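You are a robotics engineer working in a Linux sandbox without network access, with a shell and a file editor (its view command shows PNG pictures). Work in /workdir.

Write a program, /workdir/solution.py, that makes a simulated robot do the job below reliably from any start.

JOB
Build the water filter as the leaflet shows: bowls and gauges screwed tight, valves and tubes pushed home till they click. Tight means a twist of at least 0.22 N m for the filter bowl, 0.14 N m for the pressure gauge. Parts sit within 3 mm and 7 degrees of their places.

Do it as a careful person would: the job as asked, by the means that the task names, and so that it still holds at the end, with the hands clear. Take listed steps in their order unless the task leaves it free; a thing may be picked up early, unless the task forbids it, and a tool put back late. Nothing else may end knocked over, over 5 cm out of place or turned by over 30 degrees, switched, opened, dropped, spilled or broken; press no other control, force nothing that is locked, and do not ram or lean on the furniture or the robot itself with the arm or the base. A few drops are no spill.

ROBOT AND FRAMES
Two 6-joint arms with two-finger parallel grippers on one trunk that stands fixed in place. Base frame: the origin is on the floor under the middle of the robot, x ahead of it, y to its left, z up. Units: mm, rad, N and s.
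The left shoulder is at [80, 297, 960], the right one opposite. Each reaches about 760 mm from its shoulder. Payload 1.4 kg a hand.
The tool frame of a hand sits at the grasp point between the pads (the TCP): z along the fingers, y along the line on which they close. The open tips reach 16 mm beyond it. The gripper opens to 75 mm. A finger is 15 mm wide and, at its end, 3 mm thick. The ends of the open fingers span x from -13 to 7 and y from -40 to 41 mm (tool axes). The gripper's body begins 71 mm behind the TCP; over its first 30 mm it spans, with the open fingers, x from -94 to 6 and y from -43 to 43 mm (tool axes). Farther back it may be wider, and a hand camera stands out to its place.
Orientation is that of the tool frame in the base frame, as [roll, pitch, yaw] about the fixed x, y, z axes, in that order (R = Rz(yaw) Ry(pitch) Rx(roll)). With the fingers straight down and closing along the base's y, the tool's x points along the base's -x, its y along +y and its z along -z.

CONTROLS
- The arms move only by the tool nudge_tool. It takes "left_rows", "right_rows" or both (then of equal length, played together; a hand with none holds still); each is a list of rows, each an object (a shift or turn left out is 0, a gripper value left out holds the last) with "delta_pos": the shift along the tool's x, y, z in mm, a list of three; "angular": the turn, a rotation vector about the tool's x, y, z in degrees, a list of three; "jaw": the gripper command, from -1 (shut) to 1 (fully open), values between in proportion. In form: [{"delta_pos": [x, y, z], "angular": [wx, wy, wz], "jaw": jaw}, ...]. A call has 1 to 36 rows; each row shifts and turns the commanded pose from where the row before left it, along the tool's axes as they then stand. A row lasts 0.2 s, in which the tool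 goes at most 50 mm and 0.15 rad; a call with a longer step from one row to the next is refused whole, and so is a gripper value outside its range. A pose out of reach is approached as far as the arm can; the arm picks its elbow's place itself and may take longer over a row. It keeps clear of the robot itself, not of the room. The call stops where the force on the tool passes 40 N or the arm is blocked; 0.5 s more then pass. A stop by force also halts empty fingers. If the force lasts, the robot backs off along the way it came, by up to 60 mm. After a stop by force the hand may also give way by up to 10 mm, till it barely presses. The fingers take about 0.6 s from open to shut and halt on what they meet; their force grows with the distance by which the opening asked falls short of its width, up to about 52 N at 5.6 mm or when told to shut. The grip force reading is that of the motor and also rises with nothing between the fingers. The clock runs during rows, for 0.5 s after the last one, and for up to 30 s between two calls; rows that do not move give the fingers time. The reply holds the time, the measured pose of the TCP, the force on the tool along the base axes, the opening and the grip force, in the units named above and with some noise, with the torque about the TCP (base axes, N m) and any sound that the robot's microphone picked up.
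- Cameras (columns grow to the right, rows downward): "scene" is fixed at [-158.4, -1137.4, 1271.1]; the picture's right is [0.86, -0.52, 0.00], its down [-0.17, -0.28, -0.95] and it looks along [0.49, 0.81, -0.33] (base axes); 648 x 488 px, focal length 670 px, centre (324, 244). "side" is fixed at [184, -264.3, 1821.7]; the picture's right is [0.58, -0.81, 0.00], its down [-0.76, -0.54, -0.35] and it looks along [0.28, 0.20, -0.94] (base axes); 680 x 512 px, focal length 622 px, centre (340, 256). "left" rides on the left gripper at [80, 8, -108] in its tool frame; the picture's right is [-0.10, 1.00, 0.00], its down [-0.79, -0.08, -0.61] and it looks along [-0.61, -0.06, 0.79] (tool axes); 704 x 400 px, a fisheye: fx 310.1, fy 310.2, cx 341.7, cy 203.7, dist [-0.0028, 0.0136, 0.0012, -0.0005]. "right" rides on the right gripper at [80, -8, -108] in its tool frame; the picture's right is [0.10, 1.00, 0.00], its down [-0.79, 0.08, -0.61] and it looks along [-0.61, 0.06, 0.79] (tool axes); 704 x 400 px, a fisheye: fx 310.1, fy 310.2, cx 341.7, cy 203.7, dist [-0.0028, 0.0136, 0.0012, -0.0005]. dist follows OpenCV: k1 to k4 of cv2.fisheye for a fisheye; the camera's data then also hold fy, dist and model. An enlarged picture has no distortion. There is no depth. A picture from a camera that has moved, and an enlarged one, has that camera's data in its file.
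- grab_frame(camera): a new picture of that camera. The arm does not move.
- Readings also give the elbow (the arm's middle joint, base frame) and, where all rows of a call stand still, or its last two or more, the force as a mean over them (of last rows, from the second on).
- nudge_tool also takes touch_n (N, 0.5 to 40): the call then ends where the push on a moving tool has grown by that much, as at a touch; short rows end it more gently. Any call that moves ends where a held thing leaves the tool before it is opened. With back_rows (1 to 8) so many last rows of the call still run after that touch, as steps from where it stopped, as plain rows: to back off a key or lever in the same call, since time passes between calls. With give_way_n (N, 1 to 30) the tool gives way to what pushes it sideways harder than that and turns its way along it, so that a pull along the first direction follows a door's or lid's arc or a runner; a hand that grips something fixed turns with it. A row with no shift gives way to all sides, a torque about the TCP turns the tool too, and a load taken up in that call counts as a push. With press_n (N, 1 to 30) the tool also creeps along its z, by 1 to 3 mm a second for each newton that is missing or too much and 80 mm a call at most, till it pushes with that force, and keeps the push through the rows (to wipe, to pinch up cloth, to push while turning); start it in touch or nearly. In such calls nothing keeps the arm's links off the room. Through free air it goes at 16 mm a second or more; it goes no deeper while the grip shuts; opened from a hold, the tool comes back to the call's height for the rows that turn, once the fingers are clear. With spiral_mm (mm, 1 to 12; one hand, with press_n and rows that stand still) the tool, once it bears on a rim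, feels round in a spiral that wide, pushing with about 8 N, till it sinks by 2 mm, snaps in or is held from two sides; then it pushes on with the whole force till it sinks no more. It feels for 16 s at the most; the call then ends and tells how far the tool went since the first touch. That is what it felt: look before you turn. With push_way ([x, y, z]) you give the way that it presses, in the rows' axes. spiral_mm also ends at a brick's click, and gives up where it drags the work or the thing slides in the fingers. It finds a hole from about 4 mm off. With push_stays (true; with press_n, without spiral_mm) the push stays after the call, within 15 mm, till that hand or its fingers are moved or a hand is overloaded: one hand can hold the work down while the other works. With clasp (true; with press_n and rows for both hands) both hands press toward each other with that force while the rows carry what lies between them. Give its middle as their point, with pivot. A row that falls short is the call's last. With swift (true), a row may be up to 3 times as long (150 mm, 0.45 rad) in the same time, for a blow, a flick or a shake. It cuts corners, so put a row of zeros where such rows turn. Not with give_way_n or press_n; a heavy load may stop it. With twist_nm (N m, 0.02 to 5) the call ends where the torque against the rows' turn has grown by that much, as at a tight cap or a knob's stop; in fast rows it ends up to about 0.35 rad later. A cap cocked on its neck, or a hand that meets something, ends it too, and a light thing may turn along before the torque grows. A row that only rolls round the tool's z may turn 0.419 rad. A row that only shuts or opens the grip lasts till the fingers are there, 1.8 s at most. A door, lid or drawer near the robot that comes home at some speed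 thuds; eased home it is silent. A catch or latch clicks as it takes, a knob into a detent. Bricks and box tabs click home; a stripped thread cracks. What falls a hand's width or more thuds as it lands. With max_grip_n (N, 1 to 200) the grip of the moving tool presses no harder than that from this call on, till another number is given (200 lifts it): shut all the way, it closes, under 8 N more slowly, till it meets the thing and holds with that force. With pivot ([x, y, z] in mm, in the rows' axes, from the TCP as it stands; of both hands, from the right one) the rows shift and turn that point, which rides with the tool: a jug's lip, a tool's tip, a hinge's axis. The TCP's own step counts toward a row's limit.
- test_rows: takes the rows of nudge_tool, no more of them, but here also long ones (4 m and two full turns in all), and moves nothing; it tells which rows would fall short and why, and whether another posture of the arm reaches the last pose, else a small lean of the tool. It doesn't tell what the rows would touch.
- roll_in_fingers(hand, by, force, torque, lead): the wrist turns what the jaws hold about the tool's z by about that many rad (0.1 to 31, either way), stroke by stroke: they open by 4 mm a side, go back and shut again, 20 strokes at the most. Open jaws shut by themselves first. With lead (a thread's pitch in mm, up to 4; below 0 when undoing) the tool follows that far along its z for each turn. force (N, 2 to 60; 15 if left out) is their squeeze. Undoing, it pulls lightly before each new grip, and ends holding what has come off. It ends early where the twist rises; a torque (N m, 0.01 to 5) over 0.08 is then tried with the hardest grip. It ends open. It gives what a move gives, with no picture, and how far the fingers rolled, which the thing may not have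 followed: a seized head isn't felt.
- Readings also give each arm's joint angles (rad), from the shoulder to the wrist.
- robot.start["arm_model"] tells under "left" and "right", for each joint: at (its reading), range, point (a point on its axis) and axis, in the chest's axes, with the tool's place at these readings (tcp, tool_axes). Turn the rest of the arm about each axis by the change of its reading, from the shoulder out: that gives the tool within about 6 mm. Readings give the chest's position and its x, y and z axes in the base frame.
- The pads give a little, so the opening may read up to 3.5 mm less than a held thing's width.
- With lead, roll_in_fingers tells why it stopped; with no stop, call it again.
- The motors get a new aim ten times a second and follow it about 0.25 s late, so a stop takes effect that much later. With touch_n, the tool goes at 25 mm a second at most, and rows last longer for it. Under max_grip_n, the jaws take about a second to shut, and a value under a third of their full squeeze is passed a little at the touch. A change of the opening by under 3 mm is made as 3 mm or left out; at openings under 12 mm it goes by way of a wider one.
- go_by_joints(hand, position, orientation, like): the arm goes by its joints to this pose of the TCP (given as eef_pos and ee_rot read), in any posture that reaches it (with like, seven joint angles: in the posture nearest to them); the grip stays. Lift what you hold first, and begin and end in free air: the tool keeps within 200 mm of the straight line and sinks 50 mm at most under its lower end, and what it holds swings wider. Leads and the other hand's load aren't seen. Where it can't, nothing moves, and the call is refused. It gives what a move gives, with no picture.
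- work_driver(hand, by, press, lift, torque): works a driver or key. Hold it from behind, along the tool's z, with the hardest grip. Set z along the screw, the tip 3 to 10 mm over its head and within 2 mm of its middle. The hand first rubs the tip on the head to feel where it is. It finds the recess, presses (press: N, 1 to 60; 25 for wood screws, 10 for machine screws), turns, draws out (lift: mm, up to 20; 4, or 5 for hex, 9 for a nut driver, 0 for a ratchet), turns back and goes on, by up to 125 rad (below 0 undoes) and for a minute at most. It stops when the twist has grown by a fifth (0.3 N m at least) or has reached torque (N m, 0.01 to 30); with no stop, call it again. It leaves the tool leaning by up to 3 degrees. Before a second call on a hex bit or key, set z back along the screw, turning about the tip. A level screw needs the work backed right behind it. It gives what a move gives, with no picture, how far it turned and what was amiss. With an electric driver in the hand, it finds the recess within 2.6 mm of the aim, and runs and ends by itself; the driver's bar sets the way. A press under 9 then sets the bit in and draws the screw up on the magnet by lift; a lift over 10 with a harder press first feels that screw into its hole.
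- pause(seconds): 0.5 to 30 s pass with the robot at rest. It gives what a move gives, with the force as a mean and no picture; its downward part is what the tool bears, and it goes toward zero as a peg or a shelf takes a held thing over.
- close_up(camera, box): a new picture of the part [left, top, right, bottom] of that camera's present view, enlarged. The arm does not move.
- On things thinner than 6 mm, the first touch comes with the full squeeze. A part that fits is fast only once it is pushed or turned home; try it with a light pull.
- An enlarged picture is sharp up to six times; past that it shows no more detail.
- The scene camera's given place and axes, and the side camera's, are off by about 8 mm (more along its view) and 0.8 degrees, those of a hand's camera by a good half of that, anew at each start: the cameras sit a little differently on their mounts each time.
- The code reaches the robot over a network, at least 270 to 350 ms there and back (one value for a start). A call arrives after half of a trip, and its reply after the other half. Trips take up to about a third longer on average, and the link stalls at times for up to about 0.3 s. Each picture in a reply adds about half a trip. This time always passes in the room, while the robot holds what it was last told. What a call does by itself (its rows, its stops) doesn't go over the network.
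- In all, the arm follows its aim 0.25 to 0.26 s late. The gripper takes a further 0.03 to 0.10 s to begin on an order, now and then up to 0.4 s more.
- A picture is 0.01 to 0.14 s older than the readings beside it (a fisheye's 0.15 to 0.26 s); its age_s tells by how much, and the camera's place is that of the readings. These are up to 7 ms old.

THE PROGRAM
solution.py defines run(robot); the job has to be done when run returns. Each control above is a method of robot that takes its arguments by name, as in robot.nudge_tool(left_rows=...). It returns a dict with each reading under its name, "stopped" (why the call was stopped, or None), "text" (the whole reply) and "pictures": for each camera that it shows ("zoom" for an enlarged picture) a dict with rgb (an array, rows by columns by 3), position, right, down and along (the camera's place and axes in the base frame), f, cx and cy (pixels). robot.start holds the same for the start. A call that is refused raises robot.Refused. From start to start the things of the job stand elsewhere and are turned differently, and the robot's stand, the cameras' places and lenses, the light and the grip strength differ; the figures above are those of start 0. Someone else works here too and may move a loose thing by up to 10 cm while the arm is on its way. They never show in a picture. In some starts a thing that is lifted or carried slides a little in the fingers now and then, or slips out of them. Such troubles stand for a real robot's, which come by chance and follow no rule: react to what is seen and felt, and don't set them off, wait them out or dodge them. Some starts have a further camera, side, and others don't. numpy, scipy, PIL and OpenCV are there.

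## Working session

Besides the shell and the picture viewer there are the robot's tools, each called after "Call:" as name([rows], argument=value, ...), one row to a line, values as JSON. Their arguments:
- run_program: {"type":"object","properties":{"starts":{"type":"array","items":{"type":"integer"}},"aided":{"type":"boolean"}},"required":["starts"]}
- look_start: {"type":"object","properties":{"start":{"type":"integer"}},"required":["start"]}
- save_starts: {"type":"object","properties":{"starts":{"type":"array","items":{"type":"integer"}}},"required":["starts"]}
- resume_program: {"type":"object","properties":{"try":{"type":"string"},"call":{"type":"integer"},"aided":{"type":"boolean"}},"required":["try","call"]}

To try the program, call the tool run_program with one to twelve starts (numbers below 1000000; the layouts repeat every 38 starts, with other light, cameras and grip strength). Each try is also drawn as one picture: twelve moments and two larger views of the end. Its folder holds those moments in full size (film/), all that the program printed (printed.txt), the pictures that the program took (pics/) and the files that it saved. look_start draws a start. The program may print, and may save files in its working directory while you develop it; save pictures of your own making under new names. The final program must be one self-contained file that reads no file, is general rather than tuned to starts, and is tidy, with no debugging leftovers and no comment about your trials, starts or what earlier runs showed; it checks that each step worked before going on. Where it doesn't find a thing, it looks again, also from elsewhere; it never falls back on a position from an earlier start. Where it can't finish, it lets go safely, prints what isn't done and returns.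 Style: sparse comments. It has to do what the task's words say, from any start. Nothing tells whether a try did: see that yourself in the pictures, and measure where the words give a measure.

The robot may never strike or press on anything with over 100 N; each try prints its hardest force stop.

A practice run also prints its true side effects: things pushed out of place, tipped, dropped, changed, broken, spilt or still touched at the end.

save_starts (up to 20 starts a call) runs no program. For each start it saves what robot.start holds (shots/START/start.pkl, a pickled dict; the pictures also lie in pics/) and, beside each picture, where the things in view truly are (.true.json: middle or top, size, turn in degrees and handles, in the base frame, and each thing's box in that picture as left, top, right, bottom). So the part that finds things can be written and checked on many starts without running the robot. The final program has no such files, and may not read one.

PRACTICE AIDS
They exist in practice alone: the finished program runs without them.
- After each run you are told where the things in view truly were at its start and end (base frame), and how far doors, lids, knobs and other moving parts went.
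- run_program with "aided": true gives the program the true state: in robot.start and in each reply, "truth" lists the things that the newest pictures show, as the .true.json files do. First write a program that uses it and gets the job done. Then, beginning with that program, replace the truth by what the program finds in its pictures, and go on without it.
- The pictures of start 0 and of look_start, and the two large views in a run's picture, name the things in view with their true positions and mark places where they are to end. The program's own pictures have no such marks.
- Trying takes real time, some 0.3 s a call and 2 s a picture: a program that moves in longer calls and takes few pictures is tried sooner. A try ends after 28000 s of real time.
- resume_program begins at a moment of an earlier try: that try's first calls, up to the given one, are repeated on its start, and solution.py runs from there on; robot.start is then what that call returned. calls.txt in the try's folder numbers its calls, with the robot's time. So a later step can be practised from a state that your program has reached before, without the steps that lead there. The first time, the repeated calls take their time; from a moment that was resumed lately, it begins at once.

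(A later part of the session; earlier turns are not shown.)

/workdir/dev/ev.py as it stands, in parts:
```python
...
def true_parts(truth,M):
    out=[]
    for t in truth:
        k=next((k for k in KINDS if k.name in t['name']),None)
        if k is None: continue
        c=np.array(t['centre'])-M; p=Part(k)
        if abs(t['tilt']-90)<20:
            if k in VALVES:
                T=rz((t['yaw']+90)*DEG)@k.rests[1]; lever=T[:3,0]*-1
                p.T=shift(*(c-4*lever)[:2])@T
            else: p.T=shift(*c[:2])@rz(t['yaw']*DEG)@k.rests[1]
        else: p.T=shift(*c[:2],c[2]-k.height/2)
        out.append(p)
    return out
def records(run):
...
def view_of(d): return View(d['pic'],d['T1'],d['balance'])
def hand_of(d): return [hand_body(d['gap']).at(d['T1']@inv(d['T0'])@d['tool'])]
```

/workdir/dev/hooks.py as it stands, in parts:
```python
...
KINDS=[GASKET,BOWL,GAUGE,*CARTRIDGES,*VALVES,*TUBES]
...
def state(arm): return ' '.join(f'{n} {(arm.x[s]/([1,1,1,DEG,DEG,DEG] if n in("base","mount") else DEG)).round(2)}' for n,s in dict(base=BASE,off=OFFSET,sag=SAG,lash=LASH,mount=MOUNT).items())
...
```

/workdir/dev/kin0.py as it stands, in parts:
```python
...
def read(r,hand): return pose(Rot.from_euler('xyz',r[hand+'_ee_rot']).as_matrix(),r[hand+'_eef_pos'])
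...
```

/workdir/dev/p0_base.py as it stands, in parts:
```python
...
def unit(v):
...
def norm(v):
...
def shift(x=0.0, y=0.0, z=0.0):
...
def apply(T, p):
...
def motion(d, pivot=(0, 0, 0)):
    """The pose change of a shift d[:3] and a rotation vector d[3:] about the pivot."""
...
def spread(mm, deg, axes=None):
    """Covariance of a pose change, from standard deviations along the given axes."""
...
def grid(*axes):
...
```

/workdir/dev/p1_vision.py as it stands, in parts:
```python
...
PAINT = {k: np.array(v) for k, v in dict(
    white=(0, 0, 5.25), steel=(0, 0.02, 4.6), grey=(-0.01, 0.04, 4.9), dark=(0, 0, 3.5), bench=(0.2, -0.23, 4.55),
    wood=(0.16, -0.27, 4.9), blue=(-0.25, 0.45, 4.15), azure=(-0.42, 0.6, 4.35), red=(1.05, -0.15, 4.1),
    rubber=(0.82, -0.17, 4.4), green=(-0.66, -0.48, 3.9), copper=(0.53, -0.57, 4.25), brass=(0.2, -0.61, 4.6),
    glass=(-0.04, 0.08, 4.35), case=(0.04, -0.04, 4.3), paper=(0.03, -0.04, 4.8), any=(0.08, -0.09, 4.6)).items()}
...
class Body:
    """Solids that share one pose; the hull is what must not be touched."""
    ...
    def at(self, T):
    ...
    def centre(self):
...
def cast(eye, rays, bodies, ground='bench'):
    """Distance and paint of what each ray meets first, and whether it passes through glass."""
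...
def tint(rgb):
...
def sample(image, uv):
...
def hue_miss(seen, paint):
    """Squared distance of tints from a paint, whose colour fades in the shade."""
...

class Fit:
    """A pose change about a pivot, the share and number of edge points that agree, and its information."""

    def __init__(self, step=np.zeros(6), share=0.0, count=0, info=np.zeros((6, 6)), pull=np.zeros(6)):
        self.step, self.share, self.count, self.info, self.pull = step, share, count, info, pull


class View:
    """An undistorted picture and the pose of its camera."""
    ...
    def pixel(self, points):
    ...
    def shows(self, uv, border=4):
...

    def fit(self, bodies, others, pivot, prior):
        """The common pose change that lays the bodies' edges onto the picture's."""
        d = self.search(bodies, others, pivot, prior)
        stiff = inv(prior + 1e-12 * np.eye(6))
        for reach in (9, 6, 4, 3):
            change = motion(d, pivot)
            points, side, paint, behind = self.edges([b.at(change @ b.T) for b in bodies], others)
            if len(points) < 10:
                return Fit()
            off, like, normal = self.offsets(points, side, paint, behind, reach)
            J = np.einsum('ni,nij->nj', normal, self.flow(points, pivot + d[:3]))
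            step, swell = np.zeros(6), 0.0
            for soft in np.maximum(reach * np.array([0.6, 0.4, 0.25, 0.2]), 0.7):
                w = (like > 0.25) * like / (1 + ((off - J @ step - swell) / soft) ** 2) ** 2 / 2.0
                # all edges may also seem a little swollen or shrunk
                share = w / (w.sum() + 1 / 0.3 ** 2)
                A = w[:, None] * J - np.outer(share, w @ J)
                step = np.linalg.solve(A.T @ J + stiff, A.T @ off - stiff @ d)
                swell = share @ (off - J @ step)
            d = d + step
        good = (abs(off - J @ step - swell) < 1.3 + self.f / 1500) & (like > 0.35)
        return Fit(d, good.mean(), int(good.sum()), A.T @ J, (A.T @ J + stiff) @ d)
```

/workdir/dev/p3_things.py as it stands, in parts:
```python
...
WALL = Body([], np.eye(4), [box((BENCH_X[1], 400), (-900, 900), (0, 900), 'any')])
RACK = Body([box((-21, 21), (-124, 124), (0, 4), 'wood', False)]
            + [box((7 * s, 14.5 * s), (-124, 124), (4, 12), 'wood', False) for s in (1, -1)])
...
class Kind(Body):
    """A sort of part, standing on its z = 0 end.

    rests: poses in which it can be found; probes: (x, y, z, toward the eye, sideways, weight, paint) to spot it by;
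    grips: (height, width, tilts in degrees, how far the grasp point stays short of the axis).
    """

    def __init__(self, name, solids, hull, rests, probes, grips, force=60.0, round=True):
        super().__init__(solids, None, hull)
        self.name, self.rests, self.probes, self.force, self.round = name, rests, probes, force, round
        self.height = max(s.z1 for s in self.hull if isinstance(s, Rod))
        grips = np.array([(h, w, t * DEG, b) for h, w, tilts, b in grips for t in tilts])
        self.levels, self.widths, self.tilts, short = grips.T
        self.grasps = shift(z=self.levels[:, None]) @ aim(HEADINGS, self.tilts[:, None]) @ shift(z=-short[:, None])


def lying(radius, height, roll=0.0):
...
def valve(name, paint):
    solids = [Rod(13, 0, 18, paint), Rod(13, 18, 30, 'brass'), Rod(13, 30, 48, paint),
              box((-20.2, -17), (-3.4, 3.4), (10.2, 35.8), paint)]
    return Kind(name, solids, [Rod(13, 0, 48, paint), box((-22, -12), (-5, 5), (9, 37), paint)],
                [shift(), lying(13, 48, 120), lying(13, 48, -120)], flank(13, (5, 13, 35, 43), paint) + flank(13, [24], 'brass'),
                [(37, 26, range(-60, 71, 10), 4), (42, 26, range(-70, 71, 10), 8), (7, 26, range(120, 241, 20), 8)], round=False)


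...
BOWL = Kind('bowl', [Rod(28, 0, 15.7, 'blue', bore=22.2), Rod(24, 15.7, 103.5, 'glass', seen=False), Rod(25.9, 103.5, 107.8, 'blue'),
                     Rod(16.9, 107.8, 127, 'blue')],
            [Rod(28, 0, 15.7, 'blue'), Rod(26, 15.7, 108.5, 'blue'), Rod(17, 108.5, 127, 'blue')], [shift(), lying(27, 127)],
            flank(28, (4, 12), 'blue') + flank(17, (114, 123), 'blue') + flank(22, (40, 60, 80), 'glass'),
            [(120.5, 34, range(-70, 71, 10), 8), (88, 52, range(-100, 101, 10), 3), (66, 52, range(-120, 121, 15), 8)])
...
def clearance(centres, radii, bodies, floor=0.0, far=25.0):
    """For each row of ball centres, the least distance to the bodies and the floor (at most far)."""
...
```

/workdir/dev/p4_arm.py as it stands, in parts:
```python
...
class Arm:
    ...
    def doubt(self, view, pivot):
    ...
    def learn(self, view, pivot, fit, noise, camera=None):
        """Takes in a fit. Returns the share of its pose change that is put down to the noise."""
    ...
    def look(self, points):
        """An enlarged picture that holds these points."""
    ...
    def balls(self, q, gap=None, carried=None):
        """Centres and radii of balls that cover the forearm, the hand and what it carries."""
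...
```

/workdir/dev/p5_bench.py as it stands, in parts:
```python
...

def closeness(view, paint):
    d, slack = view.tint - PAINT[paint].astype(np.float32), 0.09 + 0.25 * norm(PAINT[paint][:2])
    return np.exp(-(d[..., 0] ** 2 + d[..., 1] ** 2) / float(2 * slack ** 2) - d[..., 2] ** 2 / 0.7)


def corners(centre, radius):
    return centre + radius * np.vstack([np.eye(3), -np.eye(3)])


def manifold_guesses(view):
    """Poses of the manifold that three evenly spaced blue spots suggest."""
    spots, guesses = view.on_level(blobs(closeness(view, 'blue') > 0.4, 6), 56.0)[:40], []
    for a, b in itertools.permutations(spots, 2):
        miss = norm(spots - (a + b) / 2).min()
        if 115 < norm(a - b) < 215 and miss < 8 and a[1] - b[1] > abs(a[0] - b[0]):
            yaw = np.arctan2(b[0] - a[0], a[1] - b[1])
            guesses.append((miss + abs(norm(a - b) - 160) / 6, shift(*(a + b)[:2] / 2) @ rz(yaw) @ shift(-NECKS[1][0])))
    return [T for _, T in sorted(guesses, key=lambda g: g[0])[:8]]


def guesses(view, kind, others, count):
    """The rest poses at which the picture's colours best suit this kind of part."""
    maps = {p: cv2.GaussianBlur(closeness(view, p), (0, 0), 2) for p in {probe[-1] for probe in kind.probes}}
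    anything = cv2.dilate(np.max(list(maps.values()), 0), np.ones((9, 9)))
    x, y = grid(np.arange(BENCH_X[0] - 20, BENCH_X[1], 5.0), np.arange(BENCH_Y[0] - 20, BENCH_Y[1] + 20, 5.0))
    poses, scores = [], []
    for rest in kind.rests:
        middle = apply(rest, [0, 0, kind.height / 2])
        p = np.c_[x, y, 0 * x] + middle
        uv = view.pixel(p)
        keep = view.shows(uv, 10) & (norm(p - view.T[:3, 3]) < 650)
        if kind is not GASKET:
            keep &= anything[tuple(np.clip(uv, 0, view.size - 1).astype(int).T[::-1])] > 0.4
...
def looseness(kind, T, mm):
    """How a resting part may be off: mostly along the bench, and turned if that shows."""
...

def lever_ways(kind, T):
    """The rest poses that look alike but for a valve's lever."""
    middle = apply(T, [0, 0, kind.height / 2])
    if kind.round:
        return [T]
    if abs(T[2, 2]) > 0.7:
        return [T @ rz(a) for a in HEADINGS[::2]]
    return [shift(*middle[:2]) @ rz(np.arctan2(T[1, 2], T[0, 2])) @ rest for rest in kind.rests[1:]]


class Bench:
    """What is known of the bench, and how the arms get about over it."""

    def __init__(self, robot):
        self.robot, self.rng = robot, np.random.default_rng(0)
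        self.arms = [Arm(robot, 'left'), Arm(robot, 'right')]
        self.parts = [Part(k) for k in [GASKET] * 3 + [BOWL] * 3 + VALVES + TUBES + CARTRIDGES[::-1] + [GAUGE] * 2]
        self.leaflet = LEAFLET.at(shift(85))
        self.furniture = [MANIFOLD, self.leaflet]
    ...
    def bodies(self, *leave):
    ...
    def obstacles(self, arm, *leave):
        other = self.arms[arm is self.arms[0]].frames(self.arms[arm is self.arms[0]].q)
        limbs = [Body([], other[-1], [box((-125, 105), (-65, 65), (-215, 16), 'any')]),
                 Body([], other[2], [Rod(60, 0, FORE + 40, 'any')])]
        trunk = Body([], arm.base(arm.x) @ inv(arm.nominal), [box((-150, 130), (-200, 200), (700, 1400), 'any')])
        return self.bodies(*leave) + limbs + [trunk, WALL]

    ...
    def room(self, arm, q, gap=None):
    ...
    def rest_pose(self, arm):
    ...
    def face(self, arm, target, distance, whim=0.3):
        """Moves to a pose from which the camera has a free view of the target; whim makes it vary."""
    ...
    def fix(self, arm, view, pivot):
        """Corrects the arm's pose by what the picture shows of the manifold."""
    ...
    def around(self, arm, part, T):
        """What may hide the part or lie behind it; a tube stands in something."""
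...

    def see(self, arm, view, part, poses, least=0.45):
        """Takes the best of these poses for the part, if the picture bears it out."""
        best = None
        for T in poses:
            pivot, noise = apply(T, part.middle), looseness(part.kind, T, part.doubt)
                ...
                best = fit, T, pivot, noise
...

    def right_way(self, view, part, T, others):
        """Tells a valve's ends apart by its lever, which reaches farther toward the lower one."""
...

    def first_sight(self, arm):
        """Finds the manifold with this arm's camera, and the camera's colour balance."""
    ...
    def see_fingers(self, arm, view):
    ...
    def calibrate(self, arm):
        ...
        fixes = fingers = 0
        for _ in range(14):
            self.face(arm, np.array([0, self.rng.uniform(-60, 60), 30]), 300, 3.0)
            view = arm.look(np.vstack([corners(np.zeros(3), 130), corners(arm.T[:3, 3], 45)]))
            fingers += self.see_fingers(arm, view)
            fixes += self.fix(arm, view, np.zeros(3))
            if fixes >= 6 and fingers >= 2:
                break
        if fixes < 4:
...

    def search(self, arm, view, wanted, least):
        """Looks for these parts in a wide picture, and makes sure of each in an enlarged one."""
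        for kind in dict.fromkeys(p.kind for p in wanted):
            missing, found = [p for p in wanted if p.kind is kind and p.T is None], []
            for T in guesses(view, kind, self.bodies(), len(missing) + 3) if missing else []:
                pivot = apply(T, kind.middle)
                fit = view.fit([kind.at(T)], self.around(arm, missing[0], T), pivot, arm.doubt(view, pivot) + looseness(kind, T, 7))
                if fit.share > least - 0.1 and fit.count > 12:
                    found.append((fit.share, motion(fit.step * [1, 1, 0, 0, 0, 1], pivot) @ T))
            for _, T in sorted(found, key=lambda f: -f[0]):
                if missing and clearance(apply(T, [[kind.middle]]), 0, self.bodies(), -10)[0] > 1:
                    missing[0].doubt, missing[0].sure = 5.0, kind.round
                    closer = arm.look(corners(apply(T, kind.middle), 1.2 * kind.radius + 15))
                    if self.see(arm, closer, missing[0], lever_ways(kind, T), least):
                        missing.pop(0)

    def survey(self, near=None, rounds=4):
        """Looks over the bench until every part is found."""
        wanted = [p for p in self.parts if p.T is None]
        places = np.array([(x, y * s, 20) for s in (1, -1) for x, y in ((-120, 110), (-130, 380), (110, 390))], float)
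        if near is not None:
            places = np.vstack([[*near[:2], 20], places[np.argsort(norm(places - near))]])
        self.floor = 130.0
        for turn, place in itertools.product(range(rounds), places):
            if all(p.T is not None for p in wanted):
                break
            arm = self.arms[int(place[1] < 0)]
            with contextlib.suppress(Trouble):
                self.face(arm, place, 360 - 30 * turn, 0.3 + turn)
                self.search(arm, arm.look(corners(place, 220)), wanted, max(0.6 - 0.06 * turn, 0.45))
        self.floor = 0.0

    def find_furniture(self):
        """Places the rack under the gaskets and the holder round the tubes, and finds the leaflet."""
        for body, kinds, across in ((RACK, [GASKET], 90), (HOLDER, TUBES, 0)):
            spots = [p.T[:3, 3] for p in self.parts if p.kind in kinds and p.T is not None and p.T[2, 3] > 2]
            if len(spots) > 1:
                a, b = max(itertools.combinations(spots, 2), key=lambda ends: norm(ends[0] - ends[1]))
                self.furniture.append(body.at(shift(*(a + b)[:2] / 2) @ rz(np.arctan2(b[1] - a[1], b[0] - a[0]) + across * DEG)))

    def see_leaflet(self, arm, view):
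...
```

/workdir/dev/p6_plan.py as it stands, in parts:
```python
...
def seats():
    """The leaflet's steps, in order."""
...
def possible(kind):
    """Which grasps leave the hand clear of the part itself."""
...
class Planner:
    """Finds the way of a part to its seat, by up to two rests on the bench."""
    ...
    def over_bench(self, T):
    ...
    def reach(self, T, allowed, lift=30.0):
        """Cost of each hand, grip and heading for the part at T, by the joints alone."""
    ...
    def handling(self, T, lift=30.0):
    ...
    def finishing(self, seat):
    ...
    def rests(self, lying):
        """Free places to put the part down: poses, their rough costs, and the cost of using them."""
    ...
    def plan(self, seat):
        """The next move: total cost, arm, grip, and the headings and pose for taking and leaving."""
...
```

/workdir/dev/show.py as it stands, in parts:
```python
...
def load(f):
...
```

```bash
cd /workdir/dev; python - <<'EOF'
s=open('p1_vision.py').read()
s=s.replace('''class Fit:
    """A pose change about a pivot, the share and number of edge points that agree, and its information."""

    def __init__(self, step=np.zeros(6), share=0.0, count=0, info=np.zeros((6, 6)), pull=np.zeros(6)):
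        self.step, self.share, self.count, self.info, self.pull = step, share, count, info, pull
''','''def closeness(seen, paint):
    """How well (0 to 1) tints suit a paint."""
    slack = 0.09 + 0.25 * norm(paint[..., :2])
    return np.exp(-hue_miss(seen, paint) / (2 * slack ** 2) - (seen[..., 2] - paint[..., 2]) ** 2 / 0.9).astype(np.float32)


class Fit:
    """A pose change about a pivot, the share and number of edge points that agree, and its information."""

    def __init__(self, step=np.zeros(6), share=0.0, count=0, info=np.zeros((6, 6)), pull=np.zeros(6)):
        self.step, self.share, self.count, self.info, self.pull = step, share, count, info, pull
        self.strain = step @ (pull - info @ step)
''')
s=s.replace('''    def fit(self, bodies, others, pivot, prior):''','''    def cover(self, body, others):
        """What share of the body is in view, and how well the colours there suit it."""
        eye, u = self.T[:3, 3], np.linspace(-1, 1, 44)
        ahead = unit(body.centre - eye)
        side = unit(np.cross(ahead, self.T[:3, 1]))
        points = body.centre + body.radius * np.c_[*grid(u, u)] @ [side, np.cross(ahead, side)]
        rays, uv = unit(points - eye), self.pixel(points)
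        (own, paint, glass), bare = cast(eye, rays, [body]), cast(eye, rays, [])[0]
        depth, _, veiled = cast(eye, rays, others)
        whole = (own < bare) & ~glass
        shown = whole & (own < depth + 3) & ~veiled & self.shows(uv)
        if shown.sum() < 10:
            return 0.0, 0.0
        return shown.sum() / whole.sum(), np.minimum(1.5 * closeness(sample(self.tint, uv[None, shown])[0], paint[shown]), 1).mean()

    def unexplained(self, bodies):
        """Where (0 to 1) the picture shows something else than these bodies."""
        seen = self.tint[2::4, 2::4]
        v, u = grid(*(2 + 4.0 * np.arange(n) for n in seen.shape[:2]))
        eye, rays = self.T[:3, 3], self.rays(np.c_[u, v])
        depth, paint, _ = cast(eye, rays, bodies)
        known = (depth < cast(eye, rays, [])[0]) * np.minimum(2 * closeness(seen.reshape(-1, 3), paint), 1)
        return cv2.resize(1 - cv2.dilate(known.reshape(seen.shape[:2]), np.ones((3, 3))), tuple(self.size))

    def fit(self, bodies, others, pivot, prior):''')
open('p1_vision.py','w').write(s)
s=open('p5_bench.py').read()
s=s.replace(s[s.index("def closeness"):s.index("def corners")],'')
s=s.replace("closeness(view, 'blue') > 0.4","closeness(view.tint, PAINT['blue']) > 0.45")
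s=s.replace('''    maps = {p: cv2.GaussianBlur(closeness(view, p), (0, 0), 2) for p in {probe[-1] for probe in kind.probes}}''',
'''    new = view.unexplained(others)
    maps = {p: cv2.GaussianBlur(closeness(view.tint, PAINT[p]) * new, (0, 0), 2) for p in {probe[-1] for probe in kind.probes}}''')
old=s[s.index("def lever_ways"):s.index("class Bench")]
s=s.replace(old,'''def alike(kind, T, eye):
    """The rest poses that look much like T from the eye."""
    middle = apply(T, [0, 0, kind.height / 2])
    heading = np.arctan2(T[1, 2], T[0, 2])
    if kind is GASKET:
        return [shift(*(eye + (middle - eye) * (eye[2] - r[2, 3] - 3) / (eye[2] - middle[2]))[:2]) @ r for r in kind.rests]
    if abs(T[2, 2]) > 0.7:
        return [T] if kind.round else [T @ rz(a) for a in HEADINGS[::2]]
    return [shift(*middle[:2]) @ rz(heading + a) @ rest for rest in kind.rests[1:] for a in (0, np.pi)[:1 + (kind is BOWL)]]


def weigh(view, body, others, prior):
    """Fits a body to the picture. Returns how well it is borne out (0 to 1), and the fit."""
    fit = view.fit([body], others, body.centre, prior)
    shown, colour = view.cover(body.at(motion(fit.step, body.centre) @ body.T), others)
    return np.sqrt(fit.share * colour) * min(shown / 0.5, fit.count / 20, 1) - 0.005 * fit.strain, fit


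''')
open('p5_bench.py','w').write(s)
EOF
cat > e2.py <<'EOF'
from ev import *
import collections, multiprocessing
def work(a):
    run,d=a; res=collections.defaultdict(list)
    v=view_of(d); ps=true_parts(d['all'],d['M']); own=hand_of(d); furn=[MANIFOLD,LEAFLET.at(shift(85))]
    order=[GASKET,BOWL,*VALVES,*TUBES,*CARTRIDGES[::-1],GAUGE]
    for kind in order:
        mine=[p for p in ps if p.kind is kind]
        before=[p for p in ps if order.index(p.kind)<order.index(kind)]
        G=guesses(v,kind,furn+before+own,len(mine)+2); R=[]
        for T0 in G:
            c=[]
            for T in (alike(kind,T0,v.T[:3,3]) if kind in (BOWL,) else [T0]):
                foot=[STUMP.at(shift(*T[:2,3]))] if kind in TUBES and T[2,2]>0.7 else []
                w,F=weigh(v,kind.at(T),furn+before+own+foot,looseness(kind,T,7)+spread(2,0.5)); c.append((w,motion(F.step,kind.at(T).centre)@T))
            R.append(max(c,key=lambda c:c[0]))
        taken=[]
        for w,Tf in sorted(R,key=lambda r:-r[0]):
            c=apply(Tf,kind.middle)
            if any(norm(c-t)<kind.radius*1.1 for t in taken): continue
            taken.append(c)
            ok=any(norm(p.centre-c)<15 and abs(p.T[:3,2]@Tf[:3,2])>0.9 and (kind is not BOWL or p.T[:3,2]@Tf[:3,2]>0) for p in mine)
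            res[kind.name,ok].append((round(float(w),2),run[-2:],d['n'],c.round().tolist()))
        for p in mine:
            if norm(p.centre-v.T[:3,3])<520 and v.cover(p,furn+own+[q for q in ps if q is not p])[0]>0.85:
                hit=any(norm(apply(T,kind.middle)-p.centre)<20 for T in G)
                res[kind.name,'guess'].append(True if hit else (run[-2:],d['n']))
    return dict(res)
cv2.setNumThreads(1)
jobs=[(run,d) for run in sys.argv[1:] for d in records(run) if d['n']>=48 and d['pic']['f']<=520]
res=collections.defaultdict(list)
for r in multiprocessing.Pool(2).map(work,jobs):
    for k,x in r.items(): res[k]+=x
for k in KINDS:
    t=sorted(res[k.name,True]); f=sorted(res[k.name,False])[::-1]; g=res[k.name,'guess']
    print(k.name,'guessed',g.count(True),'/',len(g),[x for x in g if x is not True][:6]); print('   true',len(t),np.quantile([x[0] for x in t] or [0],[0,.1,.25,.5]),[x[:3] for x in t[:3]]); print('   false',len(f),f[:3])
EOF
export OMP_NUM_THREADS=1; time python e2.py 011_start38 011_start40 011_start41
```

```text
gasket guessed 35 / 35 []
   true 42 [0.49 0.74 0.79 0.84] [(0.49, '40', 85), (0.64, '41', 61), (0.68, '40', 82)]
   false 46 [(0.34, '38', 89, [20.0, 309.0, 3.0]), (0.34, '38', 86, [14.0, 305.0, 3.0]), (0.27, '38', 59, [12.0, 308.0, 15.0])]
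bowl guessed 25 / 29 [('38', 99), ('38', 102), ('41', 99), ('41', 100)]
   true 45 [0.14 0.7  0.78 0.83] [(0.14, '40', 101), (0.4, '40', 79), (0.66, '38', 69)]
   false 66 [(0.8, '40', 79, [97.0, -230.0, 27.0]), (0.35, '40', 100, [117.0, -233.0, 28.0]), (0.28, '38', 78, [-115.0, -370.0, 28.0])]
gauge guessed 24 / 24 []
   true 31 [0.49 0.57 0.67 0.76] [(0.49, '38', 86), (0.5, '38', 84), (0.51, '38', 93)]
   false 85 [(0.47, '40', 60, [-271.0, 264.0, 15.0]), (0.45, '40', 72, [62.0, -228.0, 16.0]), (0.37, '40', 79, [96.0, -231.0, 15.0])]
sediment cartridge guessed 11 / 12 [('40', 65)]
   true 11 [0.84 0.94 0.96 0.97] [(0.84, '40', 88), (0.94, '41', 66), (0.96, '38', 64)]
   false 70 [(0.97, '40', 60, [-32.0, 562.0, 18.0]), (0.93, '41', 100, [-268.0, -411.0, 18.0]), (0.93, '41', 99, [-267.0, -486.0, 18.0])]
carbon cartridge guessed 8 / 9 [('40', 85)]
   true 9 [0.79 0.81 0.85 0.9 ] [(0.79, '41', 88), (0.82, '40', 60), (0.85, '38', 59)]
   false 77 [(0.72, '38', 59, [283.0, 223.0, 20.0]), (0.65, '41', 99, [-268.0, -265.0, 18.0]), (0.59, '40', 69, [-268.0, -139.0, 18.0])]
polishing cartridge guessed 12 / 13 [('41', 61)]
   true 12 [0.65 0.69 0.76 0.82] [(0.65, '40', 82), (0.69, '40', 49), (0.69, '41', 88)]
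   false 74 [(0.5, '41', 51, [-106.0, 217.0, 44.0]), (0.49, '40', 85, [-15.0, 352.0, 43.0]), (0.49, '38', 86, [-201.0, 350.0, 43.0])]
inlet valve guessed 17 / 17 []
   true 17 [0.58 0.59 0.65 0.7 ] [(0.58, '40', 69), (0.58, '40', 92), (0.59, '40', 60)]
   false 26 [(0.75, '38', 59, [17.0, 310.0, 8.0]), (0.63, '41', 88, [-179.0, 237.0, 8.0]), (0.32, '38', 72, [-66.0, -367.0, 23.0])]
outlet valve guessed 14 / 14 []
   true 12 [0.58 0.62 0.7  0.74] [(0.58, '41', 74), (0.62, '38', 69), (0.65, '41', 96)]
   false 46 [(0.81, '40', 101, [-200.0, -454.0, 9.0]), (0.71, '38', 78, [-78.0, -468.0, 9.0]), (0.68, '40', 95, [-200.0, -454.0, 8.0])]
inlet tube guessed 15 / 15 []
   true 18 [0.21 0.44 0.62 0.78] [(0.21, '41', 96), (0.29, '38', 93), (0.51, '38', 102)]
   false 24 [(0.82, '38', 93, [-47.0, -414.0, 6.0]), (0.61, '38', 69, [-45.0, -407.0, 7.0]), (0.51, '41', 100, [-27.0, -367.0, 6.0])]
outlet tube guessed 16 / 16 []
   true 17 [0.43 0.64 0.76 0.77] [(0.43, '40', 79), (0.52, '38', 78), (0.72, '40', 72)]
   false 41 [(0.81, '38', 93, [17.0, -412.0, 5.0]), (0.79, '38', 72, [24.0, -375.0, 7.0]), (0.72, '41', 99, [15.0, -368.0, 7.0])]
real	1m10.272s
user	2m13.253s
sys	0m0.459s
```

```bash
cd /workdir/dev; python - <<'EOF'
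s=open('p5_bench.py').read()
s=s.replace("x, y = grid(np.arange(BENCH_X[0] - 20, BENCH_X[1], 5.0), np.arange(BENCH_Y[0] - 20, BENCH_Y[1] + 20, 5.0))",
 "x, y = grid(np.arange(BENCH_X[0] + 5, BENCH_X[1] - 10, 5.0), np.arange(BENCH_Y[0] + 5, BENCH_Y[1], 5.0))")
s=s.replace('''    return [shift(*middle[:2]) @ rz(heading + a) @ rest for rest in kind.rests[1:] for a in (0, np.pi)[:1 + (kind is BOWL)]]''',
'''    return [shift(*middle[:2]) @ rz(heading + a) @ rest for rest in kind.rests if rest[2, 2] < 0.5
            for a in (0, np.pi)[:1 + (kind is BOWL)]]''')
s=s.replace('''def weigh(view, body, others, prior):''','''def weigh(view, body, others, prior, clear=0.5):''').replace("min(shown / 0.5, fit.count / 20, 1)","min(shown / clear, fit.count / 20, 1)")
old=s[s.index("    def see(self"):s.index("    def right_way")]
s=s.replace(old,'''    def see(self, arm, view, part, poses, least=0.5, clear=0.4):
        """Takes the best of these poses for the part, if the picture bears it out."""
        best = None
        for T in poses:
            pivot, noise = apply(T, part.middle), looseness(part.kind, T, part.doubt)
            prior = 2 * arm.doubt(view, pivot) + noise + spread(1.0, 0.5)
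            worth, fit = weigh(view, part.at(T), self.around(arm, part, T), prior, clear)
            if worth > least and clearance((pivot + fit.step[:3])[None, None], 0, self.bodies(part), -10)[0] > -2:
                least, best = worth, (fit, T, pivot, noise)
        if best:
            fit, T, pivot, noise = best
            part.T = motion(arm.learn(view, pivot, fit, noise + spread(0.5, 0.5)), pivot) @ T
            part.T = self.right_way(view, part, part.T, self.around(arm, part, T))
        return best is not None

''')
old=s[s.index("    def search(self"):s.index("    def find_furniture")]
s=s.replace(old,'''    def search(self, arm, view, wanted, least):
        """Looks for these parts in a wide picture, and makes sure of each in an enlarged one."""
        eye = view.T[:3, 3]
        for kind in dict.fromkeys(p.kind for p in wanted):
            missing, found = [p for p in wanted if p.kind is kind and p.T is None], []
            for guess in guesses(view, kind, self.bodies() + arm.own(), len(missing) + 2) if missing else []:
                for T in alike(kind, guess, eye) if kind is BOWL else [guess]:
                    pivot = apply(T, kind.middle)
                    prior = arm.doubt(view, pivot) + looseness(kind, T, 7)
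                    worth, fit = weigh(view, kind.at(T), self.around(arm, missing[0], T), prior, least + 0.2)
                    unusual = 0.15 * (abs(T[2, 2] - kind.rests[0][2, 2]) > 0.5)
                    found.append((worth - unusual, least + unusual, motion(fit.step * [1, 1, 0, 0, 0, 1], pivot) @ T))
            for worth, needed, T in sorted(found, key=lambda f: -f[0]):
                if missing and worth > least - 0.1 and clearance(apply(T, [[kind.middle]]), 0, self.bodies(), -10)[0] > 1:
                    missing[0].doubt, missing[0].sure = 5.0, kind.round
                    closer = arm.look(corners(apply(T, kind.middle), 1.2 * kind.radius + 15))
                    if self.see(arm, closer, missing[0], alike(kind, T, eye), needed, least + 0.2):
                        missing.pop(0)

    def review(self, arm, view):
        """Forgets loose parts that should show plainly in the picture and do not."""
        for part in self.parts:
            if part.T is not None and not part.fitted and norm(part.centre - view.T[:3, 3]) < 420:
                others = self.around(arm, part, part.T)
                if view.cover(part, others)[0] > 0.8:
                    prior = 2 * arm.doubt(view, part.centre) + looseness(part.kind, part.T, 5)
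                    if weigh(view, part, others, prior)[0] < 0.4:
                        part.T = None

    def lost(self):
        return [p for p in self.parts if p.T is None and not any(arm.load and arm.load[0] is p for arm in self.arms)]

    def survey(self, near=None, rounds=4):
        """Looks over the bench until every part is found."""
        places = np.array([(x, y * s, 20) for s in (1, -1) for x, y in ((-120, 110), (-130, 380), (110, 390))], float)
        if near is not None:
            places = np.vstack([[*near[:2], 20], places[np.argsort(norm(places - near))]])
        for turn, place in itertools.product(range(rounds), places):
            if not self.lost():
                break
            arm = self.arms[int(place[1] < 0)]
            with contextlib.suppress(Trouble):
                self.face(arm, place, 360 - 30 * turn, 0.3 + turn)
                view = arm.look(corners(place, 220))
                self.review(arm, view)
                self.search(arm, view, self.lost(), max(0.62 - 0.05 * turn, 0.5))

''')
s=s.replace('''        for _ in range(14):
            self.face(arm, np.array([0, self.rng.uniform(-60, 60), 30]), 300, 3.0)
            view = arm.look(np.vstack([corners(np.zeros(3), 130), corners(arm.T[:3, 3], 45)]))
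            fingers += self.see_fingers(arm, view)
            fixes += self.fix(arm, view, np.zeros(3))
''','''        for _ in range(14):
            with contextlib.suppress(Trouble):
                self.face(arm, np.array([0, self.rng.uniform(-60, 60), 30]), 300, 3.0)
            view = arm.look(np.vstack([corners(np.zeros(3), 130), corners(arm.T[:3, 3], 45)]))
            fingers += self.see_fingers(arm, view)
            fixes += self.fix(arm, view, np.zeros(3))
''')
open('p5_bench.py','w').write(s)
s=open('p3_things.py').read()
s=s.replace("[shift(), lying(13, 48, 120), lying(13, 48, -120)]","[lying(13, 48, 120), lying(13, 48, -120), shift()]").replace("[shift(), lying(27, 127)]","[lying(27, 127), shift()]")
s=s.replace("rests: poses in which it can be found;","rests: poses in which it can be found, the usual one first;")
open('p3_things.py','w').write(s)
s=open('ev.py').read(); s=s.replace("k.rests[1]","next(r for r in k.rests if r[2,2]<0.5)"); open('ev.py','w').write(s)
EOF
cat > r2.py <<'EOF'
from ev import *
ds=records('011_start39')
class R: pass
st=pickle.load(open(glob.glob('/workdir/shots/1/start.pkl')[0],'rb')); r=R(); r.start=st
b=Bench(r)
L=[d for d in ds if d['hand']=='left'][-1]; Rr=ds[-1]
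b.arms[0].x=L['x']; b.arms[0].q=b.rest_pose(b.arms[0]); a=b.arms[1]; a.q=Rr['q']; a.x=Rr['x']; a.P=Rr['P']
v=View(Rr['pic'],Rr['T0'],Rr['balance']); a.look=lambda p:v
print(b.first_sight(a),state(a)); print(a.T[:3,3],b.room(a,a.q[None]))
for o in b.obstacles(a): print(clearance(*a.balls(a.q[None]),[o],-1e3,300),o.centre)
a.follow=lambda w,*x,**k: print('way',len(w))
for i in range(10):
    try: b.face(a,np.array([0,0,30.]),300,3.0)
    except Trouble as e: print(e)
EOF
python r2.py
```

```text
True base [-21.24 -89.34  -1.17   0.09  -0.01  -1.91] off [-0.32 -0.43 -0.28 -1.35  2.82 -2.51] sag [ 0.   -0.01 -0.    0.35  0.7   0.  ] lash [-0.1  -0.04  0.    0.   -0.04 -0.04] mount [-0.04 -0.39 -0.11 -0.07  0.02  0.15]
[-322.4  -255.41  346.71] [-6.74]
[297.53] [ 3.14  0.   32.13]
[300.] [223.5   0.  132.5]
[300.] [-347.45  351.74  453.96]
[300.] [-436.71  271.8   545.27]
[-6.74] [-571.02  -71.48  308.72]
[300.] [347.5   0.  450. ]
[   0     1s]    route 3 0.5s
way 3
[   0     1s]    route 3 0.4s
way 3
[   0     2s]    route 3 0.5s
way 3
[   0     2s]    route 3 0.4s
way 3
[   0     3s]    route 3 0.4s
way 3
[   0     3s]    route 3 0.5s
way 3
[   0     4s]    route 3 0.5s
way 3
[   0     4s]    route 3 0.4s
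way 3
[   0     4s]    route 3 0.4s
way 3
[   0     5s]    route 3 0.4s
way 3
```

```bash
cd /workdir/dev; python - <<'EOF'
s=open('p5_bench.py').read()
s=s.replace("[box((-150, 130), (-200, 200), (700, 1400), 'any')])","STAND)")
open('p5_bench.py','w').write(s)
s=open('p3_things.py').read()
s=s.replace("RACK = Body(","STAND = [box((-150, 40), (-100, 100), (700, 1400), 'any'), box((-150, 190), (-450, 450), (600, 790), 'any')]\nRACK = Body(")
open('p3_things.py','w').write(s)
EOF
cat > pl1.py <<'EOF'
from ev import *
import json
def layout(n):
    st=pickle.load(open(f'/workdir/shots/{n}/start.pkl','rb'))
    seen={}
    for f in glob.glob(f'/workdir/shots/{n}/pics/*.true.json'):
        j=json.load(open(f)); j=j if isinstance(j,list) else j.get('things',j)
        for t in j: seen[t['name'],tuple(t['centre'])]=t
    truth=list(seen.values()); g=[t['centre'] for t in truth if 'gasket' in t['name']]
    M=np.array([g[0][0]+150,0,740.]); tb=[t for t in truth if 'tube' in t['name']]; M[1]=tb[0]['centre'][1]+365
    class R: pass
    r=R(); r.start=st; b=Bench(r); b.parts=true_parts(truth,M)
    for a in b.arms: a.x[:2]=540-M[0],-M[1]; a.q=b.rest_pose(a)
    b.find_furniture(); b.floor=0; b.M=M
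    return b
if __name__=='__main__':
  for n in map(int,sys.argv[1:]):
    b=layout(n); print('layout',n,b.M,len(b.parts))
    for seat in seats():
        ps=[p for p in b.parts if p.kind is seat.kind and not p.fitted]
        if not ps: print('  missing',seat.kind.name); continue
        p=min(ps,key=lambda p:norm(p.centre-seat.T[:3,3])); t=time.time(); line=f'  {seat.kind.name:20s} at {p.centre[:2].round()}'
        try:
            for i in range(4):
                c,arm,g,take,put,rest=Planner(b,p).plan(seat)
                line+=f' | c{c:.1f} {arm.name[0]} h{p.kind.levels[g]:.0f} t{p.kind.tilts[g]/DEG:.0f} {take*15}>{put*15} '+('seat' if rest is None else f'{rest[:2,3].round()}{"L" if abs(rest[2,2])<.5 else ""}')
                if rest is None: break
                p.T=rest
        except Trouble as e: line+=' FAIL'
        print(line,f'{time.time()-t:.1f}s',flush=True); p.T=seat.T; p.fitted=True
EOF
export OMP_NUM_THREADS=1; timeout 550 python pl1.py 0 1
```

```text
layout 0 [565. -15. 740.] 15
  gasket               at [-150.   88.] FAIL 0.3s
  gasket               at [-150.    0.] FAIL 0.3s
  gasket               at [-150.  -88.] FAIL 0.3s
  sediment cartridge   at [-35. 420.] | c2.7 l h68 t30 0>315 seat 0.2s
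  carbon cartridge     at [-201.  343.] | c2.9 l h68 t40 45>315 seat 0.2s
  polishing cartridge  at [-91. 253.] | c3.1 l h68 t50 0>330 seat 0.2s
  bowl                 at [-135. -323.] | c7.1 r h66 t-45 165>105 [-207. -230.] | c4.6 l h120 t50 270>15 seat 0.7s
  bowl                 at [ 195. -317.] FAIL 0.4s
  bowl                 at [-194. -442.] | c11.8 r h66 t75 0>30 seat 4.1s
  gauge                at [-164.  197.] | c7.6 l h25 t50 30>315 seat 0.3s
  gauge                at [ 67. 371.] | c8.5 l h25 t30 0>15 [-213.  220.] | c6.1 r h25 t50 0>75 seat 0.6s
  inlet valve          at [  7. 295.] FAIL 0.9s
  outlet valve         at [ -86. -453.] FAIL 0.9s
  inlet tube           at [ -73. -365.] | c3.1 r h62 t50 0>30 seat 0.2s
  outlet tube          at [ -17. -365.] | c2.6 r h62 t20 0>0 seat 0.2s
layout 1 [565.  85. 740.] 15
  gasket               at [-150.   88.] FAIL 0.2s
  gasket               at [-150.    0.] FAIL 0.3s
  gasket               at [-150.  -88.] FAIL 0.3s
  sediment cartridge   at [-135.  320.] | c2.7 l h68 t30 0>0 seat 0.2s
  carbon cartridge     at [-197.  175.] | c2.7 l h68 t30 0>0 seat 0.3s
  polishing cartridge  at [-46. 407.] | c2.9 l h68 t40 0>0 seat 0.2s
  bowl                 at [-125. -249.] | c9.3 l h66 t120 345>0 [-59. 356.]L | c4.9 l h120 t70 330>30 seat 0.6s
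  bowl                 at [ 127. -283.] | c7.2 r h120 t-60 165>135 [-207. -280.] | c4.6 l h120 t50 255>15 seat 0.8s
  bowl                 at [-198. -436.] | c9.6 r h88 t70 0>30 [ -87. -480.] | c4.6 r h120 t60 15>75 seat 3.9s
  gauge                at [-119.  185.] | c7.6 l h25 t50 30>315 seat 0.3s
  gauge                at [  2. 314.] | c8.5 l h25 t15 0>0 [-213.  220.] | c6.1 r h25 t50 60>75 seat 0.5s
  inlet valve          at [-192.  401.] FAIL 0.8s
  outlet valve         at [ -72. -128.] FAIL 0.9s
  inlet tube           at [ -73. -365.] | c3.9 l h62 t70 315>15 seat 0.2s
  outlet tube          at [ -17. -365.] | c2.7 r h62 t30 0>0 seat 0.2s
```

```bash
cd /workdir/dev; cat > pl2.py <<'EOF'
from pl1 import *
def table(kind,c,title):
    print(title)
    for s in (0,1):
        for g in range(len(kind.tilts)):
            if np.isfinite(c[s,g]).any(): print('  ','lr'[s],f'h{kind.levels[g]:.0f} t{kind.tilts[g]/DEG:4.0f}',' '.join(f'{h*15}:{c[s,g,h]:.0f}' for h in range(24) if np.isfinite(c[s,g,h])))
if __name__=='__main__':
    b=layout(0); ss=seats()
    p=[p for p in b.parts if p.kind is GASKET][0]; P=Planner(b,p)
    print(possible(GASKET).sum(1),P.over_bench(p.T).sum(1))
    table(GASKET,P.handling(p.T),'gasket start'); table(GASKET,P.finishing(ss[0]),'gasket end')
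    p=[p for p in b.parts if p.kind is VALVES[0]][0]; P=Planner(b,p)
    print(possible(p.kind).sum(1))
    table(p.kind,P.handling(p.T),'valve start'); table(p.kind,P.finishing(ss[11]),'valve end')
    p=max([p for p in b.parts if p.kind is BOWL],key=lambda p:p.centre[0]); P=Planner(b,p)
    table(p.kind,P.reach(p.T,P.over_bench(p.T)),'bowl reach'); table(p.kind,P.handling(p.T),'bowl start')
EOF
python pl2.py
```

```text
[24 24 24 24 24 24 24 24 24 24 24] [24 24 24 24 24 24 24 24 24 24 24]
gasket start
   l h3 t   0 45:2 60:1 75:1 225:3 240:1 255:0 270:0 285:0 300:1 315:2
   l h3 t   5 45:2 60:1 75:1 225:3 240:1 255:0 270:0 285:0 300:1 315:2
   l h3 t  10 45:2 60:1 75:1 225:3 240:1 255:0 270:0 285:0 300:1 315:2
   l h3 t  15 45:3 60:1 75:2 225:4 240:1 255:0 270:0 285:0 300:1 315:3
   l h3 t  20 45:3 60:1 75:3 225:4 240:1 255:0 270:0 285:0 300:1 315:3
   l h3 t  25 45:3 60:1 225:5 240:0 270:0 285:0 300:0 315:3
   l h3 t  30 45:3 60:1 240:1 270:0 285:0 300:0 315:3
   l h3 t  35 45:3 60:2 270:0 285:0 300:1 315:3
   l h3 t  40 45:2 60:3 300:1 315:2
   l h3 t  45 45:2 300:1 315:2
   l h3 t  50 45:3 300:1 315:3
   r h3 t   0 135:4 300:2 315:3
   r h3 t   5 120:3 135:3 300:2 315:3
   r h3 t  10 45:3 60:1 75:0 90:0 105:0 120:1 135:3 300:3 315:3
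   r h3 t  15 45:3 60:1 75:0 90:0 105:0 120:1 135:3 315:4
   r h3 t  20 45:3 60:1 75:0 90:0 105:0 120:1 135:4 315:4
   r h3 t  25 45:3 60:0 75:0 90:0 105:0 120:0 135:4 315:5
   r h3 t  30 45:3 60:0 75:0 90:0 105:0 120:0 135:5
   r h3 t  35 45:3 60:1 75:0 90:0 105:0 120:1
   r h3 t  40 45:2 60:1 75:0 90:0 105:0
   r h3 t  45 45:2 60:1 75:1 105:1
   r h3 t  50 45:3 60:1
gasket end
[ 6  6  8  8  8  8 10 10 10 12 12 10  8  8 10 10  8 10 12 10 12 12 12 12 14 14 14 16 14  8  8 10 10 12 12 10]
valve start
valve end
   l h37 t  10 0:2 15:2 30:2 330:2 345:2
   l h37 t  20 0:2 15:2 30:2 330:2 345:2
   l h37 t  30 0:2 15:2 30:2 45:2 315:2 330:2 345:2
   l h37 t  40 0:2 15:2 30:2 45:2 330:2 345:2
   l h37 t  50 0:2 15:2 30:2 330:2 345:2
   l h37 t  60 0:2 15:2 30:2
   l h42 t -10 225:3
   l h42 t   0 225:4
   l h42 t  10 0:2 15:2 30:2 45:3 315:2 330:2 345:2
   l h42 t  20 0:2 15:2 30:2 45:2 315:2 330:2 345:2
   l h42 t  30 0:2 15:2 30:2 45:2 315:2 330:2 345:2
   l h42 t  40 0:2 15:2 30:2 45:2 315:2 330:2 345:2
   l h42 t  50 0:2 15:2 30:2 45:2 330:2 345:2
   l h42 t  60 0:2 15:2 30:2 45:2 330:2 345:3
   r h37 t  40 30:3 45:3
   r h37 t  50 0:4 15:2 30:2
   r h37 t  60 0:2 15:2 30:2
   r h42 t  40 30:3 45:3
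   r h42 t  50 0:4 15:2 30:2 45:2
   r h42 t  60 0:2 15:2 30:2 45:2 60:2
bowl reach
bowl start
```

```bash
cd /workdir/dev; cat > pl3.py <<'EOF'
from pl1 import *
for n in range(12):
    b=layout(n); print(n,b.M[:2],len(b.parts),end=' ')
    for p in b.parts:
        if p.kind in (BOWL,*VALVES): print(f'{p.kind.name[:3]}({p.centre[0]:.0f},{p.centre[1]:.0f},{np.arctan2(p.T[1,2],p.T[0,2])/DEG:.0f})',end=' ')
    print(' | ',' '.join(f'{p.kind.name[:1]}({p.centre[0]:.0f},{p.centre[1]:.0f})' for p in b.parts if p.kind in (GAUGE,*CARTRIDGES)))
EOF
python pl3.py
```

```text
0 [565. -15.] 15 bow(195,-317,51) bow(-194,-442,25) bow(-135,-323,-175) inl(7,295,-62) out(-86,-453,-135)  |  s(-35,420) c(-201,343) p(-91,253) g(-164,197) g(67,371)
1 [565.  85.] 15 bow(-198,-436,0) bow(-125,-249,-39) bow(127,-283,144) inl(-192,401,31) out(-72,-128,88)  |  s(-135,320) c(-197,175) p(-46,407) g(-119,185) g(2,314)
2 [515.  35.] 15 bow(-164,-253,61) bow(-122,-465,-105) bow(117,-333,-82) inl(-195,191,81) out(-183,-445,109)  |  s(143,266) c(-15,351) p(-138,188) g(63,398) g(35,263)
3 [515. -15.] 15 bow(-153,-455,143) bow(-190,-326,-166) bow(25,-233,163) inl(-192,227,-73) out(-148,-193,-38)  |  s(-38,402) c(-106,217) p(-214,327) g(36,204) g(-159,427)
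4 [ 515. -115.] 15 bow(-213,-232,29) bow(191,-320,-85) bow(31,-273,15) inl(-163,188,-24) out(-80,-197,112)  |  s(-19,442) c(-77,341) p(57,302) g(-36,236) g(-208,307)
5 [565.  35.] 15 bow(-171,-390,74) bow(-6,-272,102) bow(-78,-426,-26) inl(-105,354,-28) out(85,-429,120)  |  s(-21,257) c(-126,177) p(-120,285) g(-13,452) g(69,300)
6 [ 565. -115.] 15 bow(-122,-273,50) bow(127,-288,-93) bow(-227,-177,67) inl(-26,320,42) out(-154,-413,-48)  |  s(129,295) c(34,253) p(-84,99) g(-75,219) g(-151,287)
7 [ 565. -115.] 15 bow(-12,-443,136) bow(167,-343,-7) bow(-156,-209,-119) inl(-144,167,-36) out(-168,-396,64)  |  s(-155,403) c(-41,450) p(-75,258) g(99,365) g(-242,336)
8 [ 565. -115.] 15 bow(-190,-196,5) bow(-65,-252,68) bow(81,-262,-10) inl(-240,342,-156) out(-185,-367,177)  |  s(184,267) c(-79,17) p(-162,366) g(-114,162) g(-21,448)
9 [565.  35.] 15 bow(-16,-252,-24) bow(123,-317,64) bow(-165,-456,-133) inl(144,287,-2) out(-85,-77,-83)  |  s(-18,236) c(-147,187) p(99,407) g(19,340) g(-116,324)
10 [565. -15.] 15 bow(111,-295,146) bow(-149,-185,15) bow(-21,-293,-20) inl(8,480,-9) out(-180,-292,-8)  |  s(-98,204) c(-127,284) p(-57,284) g(37,320) g(171,298)
11 [565.  85.] 15 bow(19,-437,173) bow(-228,-388,131) bow(138,-310,-169) inl(-35,291,-77) out(-19,-267,104)  |  s(-181,247) c(-85,-17) p(-141,180) g(-136,352) g(-95,271)
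```

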